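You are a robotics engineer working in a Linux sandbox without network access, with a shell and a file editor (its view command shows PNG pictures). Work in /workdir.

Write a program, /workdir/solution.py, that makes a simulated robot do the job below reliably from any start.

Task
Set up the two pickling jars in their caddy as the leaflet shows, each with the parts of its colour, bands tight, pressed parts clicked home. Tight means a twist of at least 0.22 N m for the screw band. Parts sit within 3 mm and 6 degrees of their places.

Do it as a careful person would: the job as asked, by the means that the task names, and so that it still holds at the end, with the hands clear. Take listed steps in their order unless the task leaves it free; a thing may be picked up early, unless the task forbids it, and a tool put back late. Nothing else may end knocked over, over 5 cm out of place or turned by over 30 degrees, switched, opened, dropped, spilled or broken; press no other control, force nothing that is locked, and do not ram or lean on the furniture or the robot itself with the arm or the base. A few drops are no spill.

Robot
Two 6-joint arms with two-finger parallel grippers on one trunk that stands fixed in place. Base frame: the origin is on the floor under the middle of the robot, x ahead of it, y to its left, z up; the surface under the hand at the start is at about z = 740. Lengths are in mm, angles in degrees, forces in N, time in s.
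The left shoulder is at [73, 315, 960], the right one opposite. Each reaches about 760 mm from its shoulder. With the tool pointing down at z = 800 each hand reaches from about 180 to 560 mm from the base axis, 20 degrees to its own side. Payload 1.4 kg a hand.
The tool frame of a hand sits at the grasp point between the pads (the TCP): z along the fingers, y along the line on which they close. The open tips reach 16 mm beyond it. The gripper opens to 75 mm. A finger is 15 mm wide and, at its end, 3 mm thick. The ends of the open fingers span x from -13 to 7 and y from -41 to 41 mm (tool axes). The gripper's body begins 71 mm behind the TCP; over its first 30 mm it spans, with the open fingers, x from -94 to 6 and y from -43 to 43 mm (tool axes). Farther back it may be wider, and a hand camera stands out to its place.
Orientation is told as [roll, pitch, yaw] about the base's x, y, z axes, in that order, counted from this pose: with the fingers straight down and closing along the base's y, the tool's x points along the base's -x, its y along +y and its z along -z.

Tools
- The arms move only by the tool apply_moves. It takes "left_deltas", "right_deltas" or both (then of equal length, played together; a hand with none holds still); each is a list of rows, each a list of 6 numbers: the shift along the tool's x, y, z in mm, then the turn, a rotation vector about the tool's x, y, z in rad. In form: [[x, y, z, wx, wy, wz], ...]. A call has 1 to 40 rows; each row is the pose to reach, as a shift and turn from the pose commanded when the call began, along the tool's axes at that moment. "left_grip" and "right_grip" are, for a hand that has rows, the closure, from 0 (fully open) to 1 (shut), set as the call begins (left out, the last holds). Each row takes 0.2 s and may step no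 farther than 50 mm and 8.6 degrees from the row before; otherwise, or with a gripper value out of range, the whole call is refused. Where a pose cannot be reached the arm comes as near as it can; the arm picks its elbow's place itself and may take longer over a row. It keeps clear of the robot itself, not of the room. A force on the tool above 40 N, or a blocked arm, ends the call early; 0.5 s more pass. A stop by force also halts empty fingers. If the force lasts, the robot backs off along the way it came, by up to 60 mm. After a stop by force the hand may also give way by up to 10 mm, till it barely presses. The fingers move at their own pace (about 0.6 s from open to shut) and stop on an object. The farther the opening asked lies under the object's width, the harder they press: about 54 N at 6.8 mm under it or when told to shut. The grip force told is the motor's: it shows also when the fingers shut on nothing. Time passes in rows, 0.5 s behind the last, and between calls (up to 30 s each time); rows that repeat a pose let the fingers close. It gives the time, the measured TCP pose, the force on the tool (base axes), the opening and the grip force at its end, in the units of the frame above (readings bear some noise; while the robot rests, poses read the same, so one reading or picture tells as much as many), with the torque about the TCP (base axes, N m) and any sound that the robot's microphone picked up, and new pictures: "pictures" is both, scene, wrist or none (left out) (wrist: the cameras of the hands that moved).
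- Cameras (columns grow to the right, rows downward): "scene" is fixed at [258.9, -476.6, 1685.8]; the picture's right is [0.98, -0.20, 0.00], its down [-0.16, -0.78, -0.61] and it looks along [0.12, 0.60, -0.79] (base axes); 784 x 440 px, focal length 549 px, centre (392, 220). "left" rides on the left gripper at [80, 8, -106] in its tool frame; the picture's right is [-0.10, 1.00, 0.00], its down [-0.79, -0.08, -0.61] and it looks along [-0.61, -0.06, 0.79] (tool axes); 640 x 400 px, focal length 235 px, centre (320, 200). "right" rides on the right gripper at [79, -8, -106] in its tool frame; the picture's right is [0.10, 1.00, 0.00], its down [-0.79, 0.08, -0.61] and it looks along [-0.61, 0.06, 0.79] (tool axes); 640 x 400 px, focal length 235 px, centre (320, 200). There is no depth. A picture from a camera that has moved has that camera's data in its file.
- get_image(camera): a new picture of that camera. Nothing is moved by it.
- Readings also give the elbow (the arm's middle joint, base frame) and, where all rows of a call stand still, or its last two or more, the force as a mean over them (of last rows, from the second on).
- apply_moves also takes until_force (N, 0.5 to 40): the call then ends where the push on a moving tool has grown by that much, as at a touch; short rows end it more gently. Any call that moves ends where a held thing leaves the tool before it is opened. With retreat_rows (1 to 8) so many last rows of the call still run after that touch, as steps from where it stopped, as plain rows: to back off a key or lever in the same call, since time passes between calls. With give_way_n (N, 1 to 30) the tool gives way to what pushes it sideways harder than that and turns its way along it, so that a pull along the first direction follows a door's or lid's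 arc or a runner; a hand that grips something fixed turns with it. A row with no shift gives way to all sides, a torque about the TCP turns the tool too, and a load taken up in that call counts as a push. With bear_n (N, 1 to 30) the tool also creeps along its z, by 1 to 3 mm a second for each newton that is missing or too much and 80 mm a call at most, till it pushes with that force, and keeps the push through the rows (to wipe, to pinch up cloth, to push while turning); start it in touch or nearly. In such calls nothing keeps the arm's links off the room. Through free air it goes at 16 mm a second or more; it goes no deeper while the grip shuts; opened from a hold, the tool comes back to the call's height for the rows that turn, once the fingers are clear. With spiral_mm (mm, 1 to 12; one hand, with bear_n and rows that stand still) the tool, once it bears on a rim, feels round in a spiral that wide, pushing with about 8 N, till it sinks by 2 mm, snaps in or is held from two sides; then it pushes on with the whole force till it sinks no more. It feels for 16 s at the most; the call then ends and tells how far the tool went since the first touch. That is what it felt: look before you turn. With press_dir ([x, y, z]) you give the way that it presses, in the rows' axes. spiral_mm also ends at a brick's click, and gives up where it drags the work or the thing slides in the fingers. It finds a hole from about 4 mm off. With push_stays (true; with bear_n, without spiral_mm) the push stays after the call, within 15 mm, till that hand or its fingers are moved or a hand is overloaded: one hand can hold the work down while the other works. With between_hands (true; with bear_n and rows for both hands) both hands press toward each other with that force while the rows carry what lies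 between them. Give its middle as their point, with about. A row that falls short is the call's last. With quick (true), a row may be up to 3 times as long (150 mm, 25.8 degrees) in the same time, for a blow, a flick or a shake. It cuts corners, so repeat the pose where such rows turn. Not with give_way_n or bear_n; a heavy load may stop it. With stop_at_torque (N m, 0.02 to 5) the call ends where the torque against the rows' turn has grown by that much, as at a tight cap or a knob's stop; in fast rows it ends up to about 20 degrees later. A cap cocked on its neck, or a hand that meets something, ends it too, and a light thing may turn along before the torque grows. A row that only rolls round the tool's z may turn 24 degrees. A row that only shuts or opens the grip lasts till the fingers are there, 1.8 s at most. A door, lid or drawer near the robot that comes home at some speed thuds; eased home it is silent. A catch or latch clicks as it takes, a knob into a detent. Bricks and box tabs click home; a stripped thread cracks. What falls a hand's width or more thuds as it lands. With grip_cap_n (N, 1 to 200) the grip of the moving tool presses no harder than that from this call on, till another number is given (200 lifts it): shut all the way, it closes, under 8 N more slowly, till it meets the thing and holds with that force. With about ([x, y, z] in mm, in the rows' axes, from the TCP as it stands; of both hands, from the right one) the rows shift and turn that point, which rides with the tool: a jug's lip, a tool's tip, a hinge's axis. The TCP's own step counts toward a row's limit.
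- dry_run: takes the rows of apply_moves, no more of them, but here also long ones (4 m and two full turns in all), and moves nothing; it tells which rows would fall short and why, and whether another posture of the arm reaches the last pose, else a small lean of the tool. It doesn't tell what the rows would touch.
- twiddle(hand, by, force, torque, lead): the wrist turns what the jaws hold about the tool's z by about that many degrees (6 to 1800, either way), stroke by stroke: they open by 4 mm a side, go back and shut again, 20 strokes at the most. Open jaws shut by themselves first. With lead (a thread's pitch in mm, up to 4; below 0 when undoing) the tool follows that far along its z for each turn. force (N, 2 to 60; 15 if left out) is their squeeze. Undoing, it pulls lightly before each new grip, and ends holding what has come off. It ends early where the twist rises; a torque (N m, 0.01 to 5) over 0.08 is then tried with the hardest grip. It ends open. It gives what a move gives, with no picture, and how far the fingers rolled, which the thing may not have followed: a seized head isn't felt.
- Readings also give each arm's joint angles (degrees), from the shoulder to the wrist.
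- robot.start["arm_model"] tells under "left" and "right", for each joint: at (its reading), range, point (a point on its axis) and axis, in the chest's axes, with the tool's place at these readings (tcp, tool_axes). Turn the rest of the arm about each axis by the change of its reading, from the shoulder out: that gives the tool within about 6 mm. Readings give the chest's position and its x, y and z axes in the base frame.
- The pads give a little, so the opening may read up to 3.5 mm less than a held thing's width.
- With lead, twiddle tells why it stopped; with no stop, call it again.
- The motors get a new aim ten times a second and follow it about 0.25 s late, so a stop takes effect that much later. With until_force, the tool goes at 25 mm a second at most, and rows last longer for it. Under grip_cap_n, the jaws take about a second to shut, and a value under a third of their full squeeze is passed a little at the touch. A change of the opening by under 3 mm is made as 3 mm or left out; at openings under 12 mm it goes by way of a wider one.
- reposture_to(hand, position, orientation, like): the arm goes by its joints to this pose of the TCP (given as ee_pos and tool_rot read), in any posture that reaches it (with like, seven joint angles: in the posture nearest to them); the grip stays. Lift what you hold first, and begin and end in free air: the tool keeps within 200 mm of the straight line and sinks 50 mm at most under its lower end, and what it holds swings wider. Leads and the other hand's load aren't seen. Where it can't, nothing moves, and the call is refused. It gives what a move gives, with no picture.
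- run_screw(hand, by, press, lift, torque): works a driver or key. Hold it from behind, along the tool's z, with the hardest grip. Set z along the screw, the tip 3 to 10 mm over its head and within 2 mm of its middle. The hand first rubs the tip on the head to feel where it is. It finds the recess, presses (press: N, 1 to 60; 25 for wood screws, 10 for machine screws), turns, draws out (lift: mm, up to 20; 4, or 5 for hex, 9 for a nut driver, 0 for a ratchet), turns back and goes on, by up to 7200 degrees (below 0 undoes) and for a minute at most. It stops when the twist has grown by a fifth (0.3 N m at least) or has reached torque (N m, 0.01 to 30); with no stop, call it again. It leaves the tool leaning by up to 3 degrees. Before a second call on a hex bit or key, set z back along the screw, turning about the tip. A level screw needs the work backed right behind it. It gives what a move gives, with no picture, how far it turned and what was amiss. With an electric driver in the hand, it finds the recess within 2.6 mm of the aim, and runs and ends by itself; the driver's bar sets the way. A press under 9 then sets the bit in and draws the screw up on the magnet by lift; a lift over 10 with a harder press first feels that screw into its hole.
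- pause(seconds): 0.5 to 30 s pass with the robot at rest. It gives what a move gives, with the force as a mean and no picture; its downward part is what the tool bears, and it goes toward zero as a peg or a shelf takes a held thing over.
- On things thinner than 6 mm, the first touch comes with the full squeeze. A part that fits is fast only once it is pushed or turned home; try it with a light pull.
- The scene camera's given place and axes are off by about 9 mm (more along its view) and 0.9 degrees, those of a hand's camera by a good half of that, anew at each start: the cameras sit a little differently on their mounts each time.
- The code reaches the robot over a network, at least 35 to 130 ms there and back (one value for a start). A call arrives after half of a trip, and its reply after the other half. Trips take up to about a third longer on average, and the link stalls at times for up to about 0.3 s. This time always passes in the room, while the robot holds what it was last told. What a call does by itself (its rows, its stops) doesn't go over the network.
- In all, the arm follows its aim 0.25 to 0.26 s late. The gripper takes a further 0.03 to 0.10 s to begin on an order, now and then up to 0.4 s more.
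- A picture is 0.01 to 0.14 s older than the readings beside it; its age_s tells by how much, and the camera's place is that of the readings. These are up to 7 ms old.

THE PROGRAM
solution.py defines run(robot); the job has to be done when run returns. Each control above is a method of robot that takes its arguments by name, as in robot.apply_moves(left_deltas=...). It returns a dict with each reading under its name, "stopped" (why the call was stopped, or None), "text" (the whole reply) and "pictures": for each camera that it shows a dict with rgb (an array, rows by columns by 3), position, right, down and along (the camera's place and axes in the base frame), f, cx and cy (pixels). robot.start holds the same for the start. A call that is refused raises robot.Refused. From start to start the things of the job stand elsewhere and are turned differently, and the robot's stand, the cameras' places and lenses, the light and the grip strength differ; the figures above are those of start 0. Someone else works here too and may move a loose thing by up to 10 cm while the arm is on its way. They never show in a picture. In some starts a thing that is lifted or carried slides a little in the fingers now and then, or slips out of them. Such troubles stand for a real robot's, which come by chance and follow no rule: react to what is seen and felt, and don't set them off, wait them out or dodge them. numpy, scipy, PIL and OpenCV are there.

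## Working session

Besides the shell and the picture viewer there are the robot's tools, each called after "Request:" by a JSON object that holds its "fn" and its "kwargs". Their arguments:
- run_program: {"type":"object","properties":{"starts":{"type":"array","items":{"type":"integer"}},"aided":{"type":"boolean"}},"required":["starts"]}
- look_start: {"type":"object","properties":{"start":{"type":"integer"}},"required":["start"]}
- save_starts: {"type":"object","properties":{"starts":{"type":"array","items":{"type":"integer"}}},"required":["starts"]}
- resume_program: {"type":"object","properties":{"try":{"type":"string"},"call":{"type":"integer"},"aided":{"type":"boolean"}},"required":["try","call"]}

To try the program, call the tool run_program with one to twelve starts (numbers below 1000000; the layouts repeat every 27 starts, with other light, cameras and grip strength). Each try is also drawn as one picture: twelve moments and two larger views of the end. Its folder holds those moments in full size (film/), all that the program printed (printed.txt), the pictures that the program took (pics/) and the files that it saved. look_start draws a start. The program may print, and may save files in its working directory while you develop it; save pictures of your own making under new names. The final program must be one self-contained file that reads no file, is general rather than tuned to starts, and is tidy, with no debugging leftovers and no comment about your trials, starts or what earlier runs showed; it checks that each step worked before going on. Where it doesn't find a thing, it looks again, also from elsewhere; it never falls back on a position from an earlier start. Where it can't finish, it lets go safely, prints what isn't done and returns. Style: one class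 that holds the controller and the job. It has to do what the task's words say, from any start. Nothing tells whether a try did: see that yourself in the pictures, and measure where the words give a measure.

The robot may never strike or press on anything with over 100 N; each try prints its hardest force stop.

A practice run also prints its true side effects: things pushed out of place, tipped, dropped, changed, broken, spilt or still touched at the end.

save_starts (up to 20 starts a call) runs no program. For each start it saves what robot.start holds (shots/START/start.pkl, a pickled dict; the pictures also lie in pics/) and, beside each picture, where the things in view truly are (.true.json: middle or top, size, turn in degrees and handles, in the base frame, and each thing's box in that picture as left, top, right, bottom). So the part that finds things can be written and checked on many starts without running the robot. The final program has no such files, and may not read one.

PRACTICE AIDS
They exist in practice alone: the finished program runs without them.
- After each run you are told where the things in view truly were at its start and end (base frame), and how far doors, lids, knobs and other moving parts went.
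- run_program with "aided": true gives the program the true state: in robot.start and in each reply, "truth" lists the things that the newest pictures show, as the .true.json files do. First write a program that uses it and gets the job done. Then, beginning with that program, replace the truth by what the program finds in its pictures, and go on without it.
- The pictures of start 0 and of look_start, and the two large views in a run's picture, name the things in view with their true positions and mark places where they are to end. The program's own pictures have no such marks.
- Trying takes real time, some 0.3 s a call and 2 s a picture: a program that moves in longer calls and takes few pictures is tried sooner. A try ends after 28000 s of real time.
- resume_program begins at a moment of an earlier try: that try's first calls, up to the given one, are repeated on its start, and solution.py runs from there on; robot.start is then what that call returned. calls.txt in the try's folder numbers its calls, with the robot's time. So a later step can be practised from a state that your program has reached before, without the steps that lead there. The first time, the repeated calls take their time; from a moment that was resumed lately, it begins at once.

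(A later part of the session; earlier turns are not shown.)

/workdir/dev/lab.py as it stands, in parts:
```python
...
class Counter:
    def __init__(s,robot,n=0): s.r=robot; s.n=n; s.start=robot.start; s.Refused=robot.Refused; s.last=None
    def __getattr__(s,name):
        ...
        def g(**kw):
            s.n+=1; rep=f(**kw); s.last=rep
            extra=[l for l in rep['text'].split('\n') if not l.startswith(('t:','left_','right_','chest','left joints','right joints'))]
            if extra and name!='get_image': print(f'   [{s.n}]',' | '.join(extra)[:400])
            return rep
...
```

Request:
{"fn": "run_program", "kwargs": {"starts": [4,1]}}

```text
start 4: the program crashed; ended at 64 s after 28 calls; force stops 0; side effects: none; picture: runs/020_start4/film.png
truly, at the start (base frame, mm): jar caddy middle [453.0, 7.0, 757.0], turned -83.0 degrees; cabbage jar middle [355.0, 259.0, 791.0], turned 149.0 degrees; pickle weight middle [321.0, -4.0, 754.0], turned 94.0 degrees; purple jar lid middle [553.0, 196.0, 749.0], turned -24.0 degrees; float bell middle [299.0, 186.0, 755.0], turned -77.0 degrees; carrot jar middle [376.0, -298.0, 791.0], turned -129.0 degrees; pickle weight middle [266.0, -205.0, 754.0], turned 3.0 degrees; orange jar lid middle [326.0, 116.0, 749.0], turned 11.0 degrees; float bell middle [577.0, -394.0, 755.0], turned -55.0 degrees; wooden tamper middle [312.0, -113.0, 803.0], turned -87.0 degrees; screw band middle [406.0, 391.0, 747.0], turned -64.0 degrees; purple grommet middle [351.0, 49.0, 748.0], turned -143.0 degrees; purple airlock middle [491.0, 396.0, 756.0], turned -114.0 degrees; purple dust cap middle [259.0, 262.0, 747.0], turned 136.0 degrees; screw band middle [271.0, -400.0, 747.0], turned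 -84.0 degrees; orange grommet middle [357.0, -174.0, 748.0], turned -166.0 degrees
truly, at the end (base frame, mm): jar caddy middle [453.0, 7.0, 757.0], turned -83.0 degrees; cabbage jar middle [355.0, 259.0, 791.0], turned 149.0 degrees; pickle weight middle [321.0, -4.0, 754.0], turned 94.0 degrees; purple jar lid middle [553.0, 196.0, 749.0], turned -24.0 degrees; carrot jar middle [376.0, -298.0, 791.0], turned -129.0 degrees; pickle weight middle [266.0, -205.0, 754.0], turned 3.0 degrees; float bell middle [577.0, -394.0, 755.0], turned -55.0 degrees; wooden tamper middle [312.0, -113.0, 803.0], turned -87.0 degrees; screw band middle [406.0, 391.0, 747.0], turned -64.0 degrees; purple airlock middle [491.0, 396.0, 756.0], turned -114.0 degrees; screw band middle [271.0, -400.0, 747.0], turned -84.0 degrees; orange grommet middle [357.0, -174.0, 748.0], turned -166.0 degrees; orange airlock middle [477.0, -215.0, 756.0], turned 85.0 degrees; orange dust cap middle [353.0, -441.0, 747.0], turned 138.0 degrees; airlock rest middle [505.0, 300.0, 751.0], turned -90.0 degrees; airlock rest middle [505.0, -300.0, 751.0], turned -90.0 degrees
Traceback (most recent call last):
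  File "solution.py", line 4, in run
    Lab(Counter(robot)).work()
    ~~~~~~~~~~~~~~~~~~~~~~~~^^
  File "/workdir/dev/lab.py", line 77, in work
    super().work(); s.save('end'); log('cpu',time.process_time())
    ~~~~~~~~~~~~^^
  File "/workdir/dev/job.py", line 1710, in work
    all(self.install(thing) for thing in self.steps())
    ~~~^^^^^^^^^^^^^^^^^^^^^^^^^^^^^^^^^^^^^^^^^^^^^^^
  File "/workdir/dev/job.py", line 1710, in <genexpr>
    all(self.install(thing) for thing in self.steps())
        ~~~~~~~~~~~~^^^^^^^
  File "/workdir/dev/lab.py", line 74, in install
    def install(s,thing): return thing.done or super().install(thing)
                                               ~~~~~~~~~~~~~~~^^^^^^^
  File "/workdir/dev/job.py", line 1681, in install
    self.advance(thing)
    ~~~~~~~~~~~~^^^^^^^
  File "/workdir/dev/lab.py", line 69, in advance
    s.save(name(thing))
    ~~~~~~^^^^^^^^^^^^^
  File "/workdir/dev/lab.py", line 36, in save
    def save(s,tag): open(f'state_{s.robot.n}.pkl','wb').write(s.state()); log(f'== {tag} at call {s.robot.n} t {s.robot.last and s.robot.last["t"]}')
                                                                                                                                  ~~~~~~~~~~~~^^^^^
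KeyError: 't'

start 1: the program crashed; ended at 59 s after 28 calls; force stops 0; side effects: none; picture: runs/020_start1/film.png
truly, at the start (base frame, mm): jar caddy middle [489.0, -55.0, 757.0], turned -91.0 degrees; cabbage jar middle [516.0, 129.0, 791.0], turned -62.0 degrees; pickle weight middle [460.0, 234.0, 754.0], turned -146.0 degrees; purple jar lid middle [489.0, 443.0, 749.0], turned 54.0 degrees; float bell middle [475.0, 293.0, 755.0], turned 176.0 degrees; carrot jar middle [610.0, 31.0, 791.0], turned -142.0 degrees; pickle weight middle [577.0, -259.0, 754.0], turned 134.0 degrees; orange jar lid middle [338.0, -234.0, 749.0], turned -21.0 degrees; float bell middle [459.0, -345.0, 755.0], turned -65.0 degrees; wooden tamper middle [332.0, -117.0, 803.0], turned -62.0 degrees; screw band middle [302.0, 265.0, 747.0], turned 84.0 degrees; purple grommet middle [358.0, 141.0, 748.0], turned 173.0 degrees; purple airlock middle [676.0, 209.0, 756.0], turned -32.0 degrees; purple dust cap middle [462.0, 352.0, 747.0], turned -103.0 degrees; screw band middle [345.0, -34.0, 747.0], turned 78.0 degrees; orange grommet middle [638.0, -360.0, 748.0], turned 116.0 degrees
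truly, at the end (base frame, mm): jar caddy middle [489.0, -55.0, 757.0], turned -91.0 degrees; cabbage jar middle [516.0, 129.0, 791.0], turned -62.0 degrees; pickle weight middle [460.0, 234.0, 754.0], turned -146.0 degrees; purple jar lid middle [489.0, 443.0, 749.0], turned 54.0 degrees; float bell middle [475.0, 293.0, 755.0], turned 176.0 degrees; carrot jar middle [610.0, 31.0, 791.0], turned -142.0 degrees; pickle weight middle [577.0, -259.0, 754.0], turned 134.0 degrees; orange jar lid middle [338.0, -234.0, 749.0], turned -21.0 degrees; float bell middle [459.0, -345.0, 755.0], turned -65.0 degrees; wooden tamper middle [332.0, -117.0, 803.0], turned -62.0 degrees; purple airlock middle [676.0, 209.0, 756.0], turned -32.0 degrees; purple dust cap middle [462.0, 352.0, 747.0], turned -103.0 degrees; screw band middle [345.0, -34.0, 747.0], turned 78.0 degrees; orange grommet middle [638.0, -360.0, 748.0], turned 116.0 degrees; orange airlock middle [452.0, -463.0, 756.0], turned 125.0 degrees; orange dust cap middle [392.0, -344.0, 747.0], turned 46.0 degrees
Traceback (most recent call last):
  File "solution.py", line 4, in run
    Lab(Counter(robot)).work()
    ~~~~~~~~~~~~~~~~~~~~~~~~^^
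  File "/workdir/dev/lab.py", line 77, in work
    super().work(); s.save('end'); log('cpu',time.process_time())
    ~~~~~~~~~~~~^^
  File "/workdir/dev/job.py", line 1710, in work
    all(self.install(thing) for thing in self.steps())
    ~~~^^^^^^^^^^^^^^^^^^^^^^^^^^^^^^^^^^^^^^^^^^^^^^^
  File "/workdir/dev/job.py", line 1710, in <genexpr>
    all(self.install(thing) for thing in self.steps())
        ~~~~~~~~~~~~^^^^^^^
  File "/workdir/dev/lab.py", line 74, in install
    def install(s,thing): return thing.done or super().install(thing)
                                               ~~~~~~~~~~~~~~~^^^^^^^
  File "/workdir/dev/job.py", line 1681, in install
    self.advance(thing)
    ~~~~~~~~~~~~^^^^^^^
  File "/workdir/dev/lab.py", line 69, in advance
    s.save(name(thing))
    ~~~~~~^^^^^^^^^^^^^
  File "/workdir/dev/lab.py", line 36, in save
    def save(s,tag): open(f'state_{s.robot.n}.pkl','wb').write(s.state()); log(f'== {tag} at call {s.robot.n} t {s.robot.last and s.robot.last["t"]}')
                                                                                                                                  ~~~~~~~~~~~~^^^^^
KeyError: 't'
```

```bash
cd /workdir; sed -i 's/ t {s.robot.last and s.robot.last\["t"\]}/ t {s.robot.t} real {time.time()%1e5:.0f}/; s/s.Refused=robot.Refused; s.last=None/s.Refused=robot.Refused; s.last=None; s.t=0/; s/rep=f(\*\*kw); s.last=rep/rep=f(**kw); s.last=rep; s.t=rep.get("t",s.t)/' dev/lab.py; cat runs/020_start*/log.txt
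```

```text
survey missing ['p.airlock'] table [-270.  720.  990.  630.] p.jar[528. 135.] o.jar[622.  37.] p.weight[ 588. -257.] o.weight[472. 242.] p.lid[501. 454.] o.lid[ 347. -231.] p.band[354. -29.] o.band[311. 273.] p.grommet[368. 147.] o.grommet[ 649. -358.] p.airlock[0. 0.] o.airlock[ 445. -437.] p.bell[ 469. -343.] o.bell[486. 302.] p.cap[473. 362.] o.cap[ 402. -342.] .caddy[500. -51.] .tamper[ 341. -114.] .holder[ 341. -114.] .block[ 566. -348.] .block[567. 258.] [array([-4.,  0., -4.,  4.]), array([ 0.,  0.,  4., -4.])]
survey missing [] table [ 680. -200.  670.  910.] p.jar[336. 263.] o.jar[ 358. -301.] p.weight[301.  -4.] o.weight[ 247. -208.] p.lid[536. 199.] o.lid[306. 118.] p.band[387. 396.] o.band[ 251. -404.] p.grommet[332.  49.] o.grommet[ 338. -176.] p.airlock[460. 374.] o.airlock[ 462. -187.] p.bell[ 560. -397.] o.bell[278. 188.] p.cap[239. 266.] o.cap[ 334. -445.] .caddy[434.   7.] .tamper[ 292. -115.] .holder[ 292. -115.] .block[486. 304.] .block[ 487. -302.] [array([-2.,  0., -4., -4.]), array([ 0. , -4. ,  4. , -3.1])]
```

Request:
{"fn": "run_program", "kwargs": {"starts": [4,1]}}

```text
start 4: the program ran to its end; ended at 1341 s after 835 calls; force stops 0; side effects: none; picture: runs/021_start4/film.png
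truly, at the start (base frame, mm): jar caddy middle [453.0, 7.0, 757.0], turned -83.0 degrees; cabbage jar middle [355.0, 259.0, 791.0], turned 149.0 degrees; pickle weight middle [321.0, -4.0, 754.0], turned 94.0 degrees; purple jar lid middle [553.0, 196.0, 749.0], turned -24.0 degrees; float bell middle [299.0, 186.0, 755.0], turned -77.0 degrees; carrot jar middle [376.0, -298.0, 791.0], turned -129.0 degrees; pickle weight middle [266.0, -205.0, 754.0], turned 3.0 degrees; orange jar lid middle [326.0, 116.0, 749.0], turned 11.0 degrees; float bell middle [577.0, -394.0, 755.0], turned -55.0 degrees; wooden tamper middle [312.0, -113.0, 803.0], turned -87.0 degrees; screw band middle [406.0, 391.0, 747.0], turned -64.0 degrees; purple grommet middle [351.0, 49.0, 748.0], turned -143.0 degrees; purple airlock middle [491.0, 396.0, 756.0], turned -114.0 degrees; purple dust cap middle [259.0, 262.0, 747.0], turned 136.0 degrees; screw band middle [271.0, -400.0, 747.0], turned -84.0 degrees; orange grommet middle [357.0, -174.0, 748.0], turned -166.0 degrees
truly, at the end (base frame, mm): jar caddy middle [452.0, 7.0, 757.0], turned -83.0 degrees; cabbage jar middle [444.0, 75.0, 801.0], turned -84.0 degrees; purple jar lid middle [443.0, 75.0, 856.0], turned -34.0 degrees; float bell middle [443.0, 74.0, 901.0], turned -57.0 degrees; carrot jar middle [461.0, -61.0, 801.0], turned -84.0 degrees; pickle weight middle [461.0, -61.0, 837.0], turned -20.0 degrees; orange jar lid middle [460.0, -60.0, 856.0], turned -30.0 degrees; float bell middle [459.0, -59.0, 901.0], turned -20.0 degrees; wooden tamper middle [452.0, 7.0, 802.0], turned -125.0 degrees; screw band middle [444.0, 75.0, 849.0], turned 133.0 degrees; purple grommet middle [443.0, 75.0, 866.0], turned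 -92.0 degrees; purple airlock middle [443.0, 75.0, 890.0], turned 153.0 degrees; purple dust cap middle [443.0, 75.0, 916.0], turned 156.0 degrees; screw band middle [461.0, -61.0, 849.0], turned -97.0 degrees; orange grommet middle [460.0, -60.0, 866.0], turned -171.0 degrees; orange airlock middle [460.0, -60.0, 890.0], turned -132.0 degrees
Both jars are set up.

start 1: the program ran to its end; ended at 1075 s after 554 calls; force stops 0; side effects: none; picture: runs/021_start1/film.png
truly, at the start (base frame, mm): jar caddy middle [489.0, -55.0, 757.0], turned -91.0 degrees; cabbage jar middle [516.0, 129.0, 791.0], turned -62.0 degrees; pickle weight middle [460.0, 234.0, 754.0], turned -146.0 degrees; purple jar lid middle [489.0, 443.0, 749.0], turned 54.0 degrees; float bell middle [475.0, 293.0, 755.0], turned 176.0 degrees; carrot jar middle [610.0, 31.0, 791.0], turned -142.0 degrees; pickle weight middle [577.0, -259.0, 754.0], turned 134.0 degrees; orange jar lid middle [338.0, -234.0, 749.0], turned -21.0 degrees; float bell middle [459.0, -345.0, 755.0], turned -65.0 degrees; wooden tamper middle [332.0, -117.0, 803.0], turned -62.0 degrees; screw band middle [302.0, 265.0, 747.0], turned 84.0 degrees; purple grommet middle [358.0, 141.0, 748.0], turned 173.0 degrees; purple airlock middle [676.0, 209.0, 756.0], turned -32.0 degrees; purple dust cap middle [462.0, 352.0, 747.0], turned -103.0 degrees; screw band middle [345.0, -34.0, 747.0], turned 78.0 degrees; orange grommet middle [638.0, -360.0, 748.0], turned 116.0 degrees
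truly, at the end (base frame, mm): jar caddy middle [489.0, -55.0, 757.0], turned -91.0 degrees; cabbage jar middle [491.0, 12.0, 801.0], turned -92.0 degrees; pickle weight middle [492.0, 14.0, 837.0], turned -180.0 degrees; purple jar lid middle [491.0, 12.0, 856.0], turned 6.0 degrees; carrot jar middle [488.0, -124.0, 801.0], turned -92.0 degrees; pickle weight middle [487.0, -123.0, 837.0], turned 162.0 degrees; orange jar lid middle [487.0, -123.0, 857.0], turned -24.0 degrees; float bell middle [459.0, -345.0, 755.0], turned -65.0 degrees; wooden tamper middle [332.0, -117.0, 803.0], turned -62.0 degrees; screw band middle [491.0, 12.0, 855.0], turned -18.0 degrees; purple airlock middle [676.0, 209.0, 756.0], turned -32.0 degrees; screw band middle [345.0, -34.0, 747.0], turned 78.0 degrees; orange grommet middle [638.0, -360.0, 748.0], turned 116.0 degrees; orange airlock middle [452.0, -463.0, 756.0], turned 125.0 degrees; orange dust cap middle [392.0, -344.0, 747.0], turned 46.0 degrees; tamper rest middle [332.0, -117.0, 755.0], turned -62.0 degrees
orange jar: its seat isn't where it was
purple band: stopped in row 1 (left hand): the held thing left the tool; the commanded pose is now the measured one
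purple band: things stand otherwise than planned
purple band: the fingers missed it
purple band: things stand otherwise than planned
purple band: there is no room to turn it
purple band: a pose is out of reach
purple band: a pose is out of reach
purple band: a pose is out of reach
purple band: a pose is out of reach
purple band: a pose is out of reach
purple band: a pose is out of reach
purple band: a pose is out of reach
purple band: a pose is out of reach
purple band: a pose is out of reach
Not done: orange band, purple band, purple grommet, orange grommet, purple airlock, orange airlock, purple bell, orange bell, purple cap, orange cap, tamper
```

```bash
cd /workdir; ls; wc -l src/*.py; cat build.sh
```

```text
build.sh
dev
pics
runs
shots
solution.py
src
start0
v
  177 src/a_head.py
  158 src/b_shapes.py
  232 src/c_vision.py
   58 src/d_hand.py
  436 src/e_model.py
  185 src/f_move.py
   90 src/g_plan.py
  239 src/h_work.py
  142 src/i_job.py
 1717 total
#!/bin/sh
cat /workdir/src/[a-z]_*.py > /workdir/dev/job.py
```

```bash
cd /workdir; cat src/a_head.py src/b_shapes.py
```

```text
"""Sets up the two pickling jars in their caddy, step by step as the leaflet shows.

One Kalman filter holds the pose of every thing together with the errors of both arms and their
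cameras; each hand picture updates it by fitting the outlines of the things' shapes to the edges.
Grasps, places to hand things over and paths are searched anew from that model before each move.
The arms are soft, so a push is commanded as the joint offsets that yield the wanted force.
Lengths are in mm, angles in rad unless they are given to np.radians, forces in N.
"""
from itertools import product
from types import SimpleNamespace

import cv2
import numpy as np
from scipy.spatial.transform import Rotation

cv2.setNumThreads(1)

TABLE = 740.0
PLATFORM = np.array([135.0, 900.0])
UP = np.array([0.0, 0.0, 1.0])
DOWN = np.diag([-1.0, 1.0, -1.0])


class Record(SimpleNamespace):
    """Named values; a record equals only itself."""

    __eq__, __ne__, __hash__ = object.__eq__, object.__ne__, object.__hash__


# ---------------------------------------------------------------- poses

def frame(p=(0, 0, 0), R=np.eye(3)):
    p, R = np.asarray(p, float), np.asarray(R, float)
    T = np.zeros(np.broadcast_shapes(p.shape[:-1], R.shape[:-2]) + (4, 4))
    T[..., :3, :3], T[..., :3, 3], T[..., 3, 3] = R, p, 1
    return T


def spin(axis, angle):
    c, s = np.cos(angle), np.sin(angle)
    i, j = (axis + 1) % 3, (axis + 2) % 3
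    R = np.zeros(np.shape(angle) + (3, 3))
    R[..., axis, axis], R[..., i, i], R[..., j, j], R[..., i, j], R[..., j, i] = 1, c, c, -s, s
    return R


def inverse(T):
    R = np.swapaxes(T[..., :3, :3], -1, -2)
    return frame(-(R @ T[..., :3, 3:])[..., 0], R)


def apply(T, points):
    return points @ np.swapaxes(T[..., :3, :3], -1, -2) + T[..., None, :3, 3]


def step_to_pose(step):
    return frame(step[..., :3], Rotation.from_rotvec(step[..., 3:]).as_matrix())


def pose_to_step(T):
    return np.concatenate([T[..., :3, 3], Rotation.from_matrix(T[..., :3, :3]).as_rotvec()], -1)


def adjoint(T):
    R = T[:3, :3]
    return np.block([[R, np.cross(T[:3, 3], R.T).T], [np.zeros((3, 3)), R]])


def heading(v):
    return np.arctan2(v[..., 1], v[..., 0])


def wrapped(angle):
    return (angle + np.pi) % (2 * np.pi) - np.pi


def length(v):
    return np.linalg.norm(v, axis=-1)


def ramp(x, low, high):
    return np.clip((x - low) / (high - low), 0, 1)


def doubt(shift, turn):
    """Covariance of a pose from its spreads in mm and degrees."""
    return np.diag(np.r_[np.broadcast_to(shift, 3), np.radians(np.broadcast_to(turn, 3))] ** 2)


# ---------------------------------------------------------------- arms

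JOINTS = [0, 1, 3, 4, 5, 6]
AXES = [2, 1, 1, 1, 0, 2]
REST = np.radians([0, 0, 90, 90, 90, 0])
STIFFNESS = np.array([80.0, 80.0, 80.0, 10.0, 10.0, 10.0])
FRICTION = np.radians([0.19, 0.6, 0.41, 0.3, 0.36, 0.34])
# Spread of the joints' reading errors: offset, drift, play under load, flex per N m, backlash.
JOINT_DOUBT = np.radians([[1.5, 1.5, 1.5, 4.0, 2.0, 2.0],
                          [0.07, 0.04, 0.05, 0.12, 0.12, 0.1],
                          [0.0, 0.0, 0.0, 0.4, 0.25, 0.0],
                          [0.03, 0.05, 0.15, 0.6, 0.4, 0.0],
                          [0.15, 0.03, 0.03, 0.05, 0.08, 0.1]])


def arm_geometry(model, chest):
    """Joint centres, signs and limits, with the angles counted from the posture REST."""
    points = np.array(model["point"])[JOINTS] + chest
    axes = np.array(model["axis"])[JOINTS]
    tcp = np.array(model["tcp"]) + chest
    back = REST - np.radians(model["at"])[JOINTS]
    for i in range(6):
        R = Rotation.from_rotvec(axes[i] * back[i]).as_matrix()
        points[i + 1:] = (points[i + 1:] - points[i]) @ R.T + points[i]
        axes[i + 1:] = axes[i + 1:] @ R.T
        tcp = R @ (tcp - points[i]) + points[i]
    points = points.round()
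    points[4] = points[5] = points[5, 0], points[5, 1], points[4, 2]
    sign = np.sign(axes[range(6), AXES])
    limits = np.sort(sign[:, None] * (np.radians(model["range"])[JOINTS] - REST[:, None]), axis=1)
    limits[2, 0] = np.radians(-64)
    return Record(points=points, tcp=tcp, sign=sign, limits=limits)


def links(geometry, q):
    """Poses of the six joints and of the tool."""
    T, poses = np.eye(4), []
    for i, offset in enumerate(np.diff(geometry.points, axis=0, prepend=0)):
        T = T @ frame(offset, spin(AXES[i], q[..., i]))
        poses.append(T)
    return np.stack(poses + [T @ frame(geometry.tcp - geometry.points[5], DOWN)], axis=-3)


def tool_at(geometry, q):
    return links(geometry, q)[..., 6, :, :]


def joints_for(geometry, T):
    """Inverse kinematics; a pose out of reach yields a straight elbow, beyond that joint's limit."""
    R = T[..., :3, :3] @ DOWN
    wrist = T[..., :3, 3] - R @ (geometry.tcp - geometry.points[5]) - geometry.points[0]
    swing = heading(wrist)
    M = spin(2, -swing) @ R
    lean = np.arctan2(M[..., 0, 2], M[..., 2, 2])
    stub, upper, fore, drop = np.diff(geometry.points[:5], axis=0) @ [1, 0, 1j]
    reach = length(wrist[..., :2]) + 1j * wrist[..., 2] - stub - drop * np.exp(-1j * lean)
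    cosine = (abs(reach) ** 2 - abs(upper) ** 2 - abs(fore) ** 2) / (2 * abs(upper * fore))
    elbow = np.arccos(np.clip(cosine, -1, 1)) + np.angle(fore / upper)
    shoulder = np.angle((upper + fore * np.exp(-1j * elbow)) / reach)
    elbow = np.where(cosine < 1, elbow, -np.pi)
    return np.stack([swing, shoulder, elbow, wrapped(lean - shoulder - elbow),
                     -np.arcsin(np.clip(M[..., 1, 2], -1, 1)), np.arctan2(M[..., 1, 0], M[..., 1, 1])], -1)


def joint_axes(poses):
    return np.stack([poses[..., i, :3, axis] for i, axis in enumerate(AXES)], axis=-2)


def torques(poses, point, force):
    """Joint torques (N m) of a force that acts at a point of the last link."""
    lever = (point[..., None, :] - poses[..., :6, :3, 3]) / 1000
    return (np.cross(lever, np.asarray(force)[..., None, :]) * joint_axes(poses)).sum(-1)


def gravity_torques(poses):
    P = poses[..., :3, 3]
    hand = (poses[..., 6, :, :] @ [-44, 0, -100, 1])[..., :3]
    centres = [(P[..., i, :] + P[..., i + 1, :]) / 2 for i in (1, 2, 3)] + [P[..., 5, :], hand]
    return sum(torques(poses, centre, -9.81 * mass * UP) * (np.arange(6) <= i + 1)
               for i, (centre, mass) in enumerate(zip(centres, (1.4, 1.0, 0.45, 0.4, 0.7))))


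def error_terms(geometry, q, load, slack):
    """What each row of JOINT_DOUBT is multiplied by, at a posture and a load on the tool."""
    poses = links(geometry, q)
    torque = gravity_torques(poses) + torques(poses, poses[..., 6, :3, 3], load)
    return np.stack(np.broadcast_arrays(1.0, 1.0, np.tanh(torque / 0.1), torque, slack), axis=-2)


# ---------------------------------------------------------------- shapes

def solid(profile, core=(0, 0), at=(0, 0), hole=False):
    """A rectangle of half sizes core, grown by the radius that the profile gives for each height."""
    r, z = np.array(profile, float).T
    return Record(r=r, z=z, rising=z + 1e-4 * np.arange(len(z)), core=np.array(core, float),
                  at=np.array(at, float), hole=hole)


def ring(s, i, count=24):
    angle = (np.arange(count) + 0.5) * 2 * np.pi / count
    way = np.c_[np.cos(angle), np.sin(angle)]
    return np.c_[s.at + s.core * np.sign(way) + s.r[i] * way, np.full(count, s.z[i])]


def patches(solids):
    """Convex pieces that add to a silhouette, or cut from it, as pairs of corners and value."""
    return [(np.vstack([ring(s, i), ring(s, min(i + 1, len(s.r) - 1))]), int(not s.hole))
            for s in solids for i in range(max(len(s.r) - 1, 1))]


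def finger_patches(opening):
    corners = np.vstack([FINGER, [[7, 64, -68], [-90, 38, -62]]]) + [0, opening / 2 - 37.5, 0]
    return [(piece * [1, side, 1], 1) for piece in (corners[1:6], corners[[0, 1, 5, 6, 7]]) for side in (-1, 1)]


def shape(solids, lines=(), tinted=None, glass=(), clear_above=-1, **rest):
    """Opaque solids, lines drawn on them, the part that shows the thing's colour, and glass round them."""
    hull = glass or [s for s in solids if not s.hole]
    height = max(s.z[-1] for s in hull)
    radius = max(length(s.core) + s.r.max() for s in hull)
    return Record(solids=solids, lines=[np.array(line, float) for line in lines], glass=glass, hull=hull, clear_above=clear_above,
                  tinted=patches(tinted or [s for s in solids if not s.hole]), height=height, radius=radius,
                  middle=UP * height / 2, bound=np.hypot(radius, height / 2), **rest)


def rectangle(centre, u, v):
    return [np.add(centre, np.multiply(u, a) + np.multiply(v, b))
            for a, b in ((-1, -1), (1, -1), (1, 1), (-1, 1), (-1, -1))]


POCKETS = {"purple": -68.0, "orange": 68.0}
TAG_Y = -43.7
LABEL = np.array([0, -29.1, 49.0])
LEAFLET = np.array([[0, 207.5, 0], [0, -207.5, 0], [153, -207.5, 250], [153, 207.5, 250]])
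FINGER = np.array([[6, 62.6, -52], [6, 45.4, -11.6], [5.6, 40.7, 16.1], [5.6, 38, 16.1],
                   [-7.4, 37.6, 14.6], [-47, 39.5, -31]])

SHAPES = {
    "caddy": shape(
        [solid([(0, 0), (0, 34)], (125, 55)), solid([(10.4, 10), (10.4, 34)], hole=True)]
        + [solid([(2, 10), (2, 32), (4, 34)], (28, 28), (x, 0), hole=True) for x in POCKETS.values()],
        [rectangle((x, TAG_Y, 34), (28.4, 0, 0), (0, 6.9, 0)) for x in POCKETS.values()], turns=2),
    "jar": shape(
        [solid([(5.5, 4), (5.5, 73.3)], (20.7, 20.7))], [rectangle(LABEL, (21, 0, 0), (0, 0, 12))],
        glass=[solid([(8.5, 0), (8.5, 79)], (20.5, 20.5)), solid([(25, 79), (25, 102)])], clear_above=65, turns=4),
    "weight": shape([solid([(18.8, 0), (20, 2), (20, 8.7), (6.8, 8.7), (6.8, 25.6), (4.8, 27.5)])], turns=0),
    "lid": shape([solid([(19.5, 0), (21, 4.8), (25, 4.8), (25, 7.3), (11.9, 7.3), (11.9, 18)]),
                  solid([(7, -1), (7, 16), (8.2, 18)], hole=True)], turns=0),
    "band": shape([solid([(29, 0), (29, 12.7), (28, 15)]),
                   solid([(25.5, -1), (25.5, 13), (20.3, 13), (20.3, 15)], hole=True)],
                  tinted=[solid([(29, 13), (28, 15)]), solid([(20.3, 14)], hole=True)], turns=0),
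    "grommet": shape([solid([(5.4, 0), (7, 2), (7, 8), (11, 8), (11, 17)]),
                      solid([(3.7, -1), (3.7, 16), (4.7, 17)], hole=True)], turns=0),
    "airlock": shape([solid([(2.4, 0), (3.4, 1), (3.4, 13), (7.3, 13), (16.5, 18.3), (16.5, 21.9),
                             (4.1, 21.9), (4.1, 50.3), (2.5, 52)])],
                     glass=[solid([(3.4, 0), (3.4, 18.3)]), solid([(16.5, 18.3), (16.5, 60)])], turns=0),
    "bell": shape([solid([(11, 0), (11, 28.8), (6, 30)])], turns=0),
    "cap": shape([solid([(19.5, 0), (19.5, 12.4), (10, 14)])], turns=0),
    "tamper": shape([solid([(10, 0), (10, 32), (6.9, 46), (6.9, 70), (11, 81), (11, 98), (7, 104)])], turns=0),
    "holder": shape([solid([(24, 0), (24, 11), (17.6, 39.6)]),
                     solid([(11.5, 11), (11.5, 39.6)], hole=True)], turns=0),
    "block": shape([solid([(0, 0), (0, 21.5)], (24, 24)), solid([(3.9, 5), (3.9, 21.5)], hole=True)], turns=4),
    "fingers": Record(solids=[], glass=[], clear_above=-99, lines=[FINGER, FINGER * [1, -1, 1]], tinted=finger_patches(75),
                      middle=np.zeros(3), bound=60),
}
HOLDER_FLOOR = 11.0
SHAPES["stand"] = shape(SHAPES["holder"].hull + [solid(np.c_[s.r, s.z + HOLDER_FLOOR]) for s in SHAPES["tamper"].hull],
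                        turns=0)


def radial(s, P):
    d = np.abs(P[..., :2] - s.at) - s.core
    x, y = d[..., 0], d[..., 1]
    return np.hypot(np.maximum(x, 0), np.maximum(y, 0)) + np.minimum(np.maximum(x, y), 0)


def inside(solids, P, skin=0.15):
    result, z = np.zeros(P.shape[:-1], bool), P[..., 2]
    for s in solids:
        beyond = radial(s, P) - np.interp(z, s.rising, s.r)
        if s.hole:
            result &= (beyond > skin) | (z < s.z[0] - skin)
        else:
            result |= (beyond < -skin) & (z > s.z[0] + skin) & (z < s.z[-1] - skin)
    return result


def distance(form, P):
    """About how far points in a shape's frame lie from its hull; below zero inside."""
    result = np.inf
    for s in form.hull:
        out = radial(s, P)
        for r, low, high in zip(np.maximum(s.r[:-1], s.r[1:]), s.z[:-1], s.z[1:]):
            if high > low:
                x, y = out - r, np.maximum(low - P[..., 2], P[..., 2] - high)
                result = np.minimum(result, np.hypot(np.maximum(x, 0), np.maximum(y, 0)) + np.minimum(np.maximum(x, y), 0))
    return result


def outline(solids, lines, eye, spacing):
    """Points and tangents along lines, along the creases of solids and along their limbs as seen from eye."""
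    points, tangents = [], []
    segments = [pair for line in lines for pair in zip(line[:-1], line[1:])]
    for s in solids:
        for i, (r, z) in enumerate(zip(s.r, s.z)):
            if z >= 0 and s.core.any():
                for k, side in product((0, 1), (-1, 1)):
                    along, across = np.eye(3)[k], np.eye(3)[1 - k]
                    middle = np.r_[s.at, z] + side * (s.core[1 - k] + r) * across
                    segments.append((middle - s.core[k] * along, middle + s.core[k] * along))
            if z >= 0 and r > 2:
                points.append(ring(s, i, 4 * int(np.clip(1.6 * r / spacing, 1 if s.core.any() else 3, 18))))
                outward = points[-1][:, :2] - s.at
                tangents.append(np.cross(UP, np.c_[outward - s.core * np.sign(outward), np.zeros(len(outward))]))
            if s.hole or i == 0 or z - s.z[i - 1] < 2.5:
                continue
            if s.core.any():
                sideways = np.array([-eye[1], eye[0]]) / (length(eye[:2]) + 1e-6)
                ways = [sideways, -sideways] if r else np.array(list(product((-1, 1), (-1, 1))))
            else:
                slope = (r - s.r[i - 1]) / (z - s.z[i - 1])
                cosine = (r + slope * (eye[2] - z)) / (length(eye[:2]) + 1e-6)
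                angles = heading(eye) + np.arccos(cosine) * np.array([-1, 1]) if abs(cosine) < 1 else []
                ways = [np.array([np.cos(angle), np.sin(angle)]) for angle in angles]
            segments += [[np.r_[s.core * np.sign(way) + s.r[j] * way, s.z[j]] for j in (i - 1, i)] for way in ways]
    for start, end in segments:
        count = int(np.clip(length(end - start) / spacing, 1, 40))
        points.append(start + (np.arange(count)[:, None] + 0.5) / count * (end - start))
        tangents.append(np.tile(end - start, (count, 1)))
    tangents = np.vstack(tangents)
    return np.vstack(points), tangents / length(tangents)[:, None]


RAY = np.r_[0.6, 1.2, 2:12:1.5, 12:60:3, 60:260:10]


def hidden(form, points, eye):
    """Which points the shape hides from eye, both given in its own frame."""
    way = (eye - points) / length(eye - points)[:, None]
    nearest = ((form.middle - points) * way).sum(1)
    passing = (length(points + nearest[:, None] * way - form.middle) < form.bound) & (nearest > -form.bound)
    steps = np.maximum(nearest[passing] - form.bound, 0)[:, None] + RAY[RAY < 2 * form.bound]
    result = np.zeros(len(points), bool)
    result[passing] = inside(form.solids, points[passing, None] + steps[..., None] * way[passing, None]).any(1)
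    return result
```

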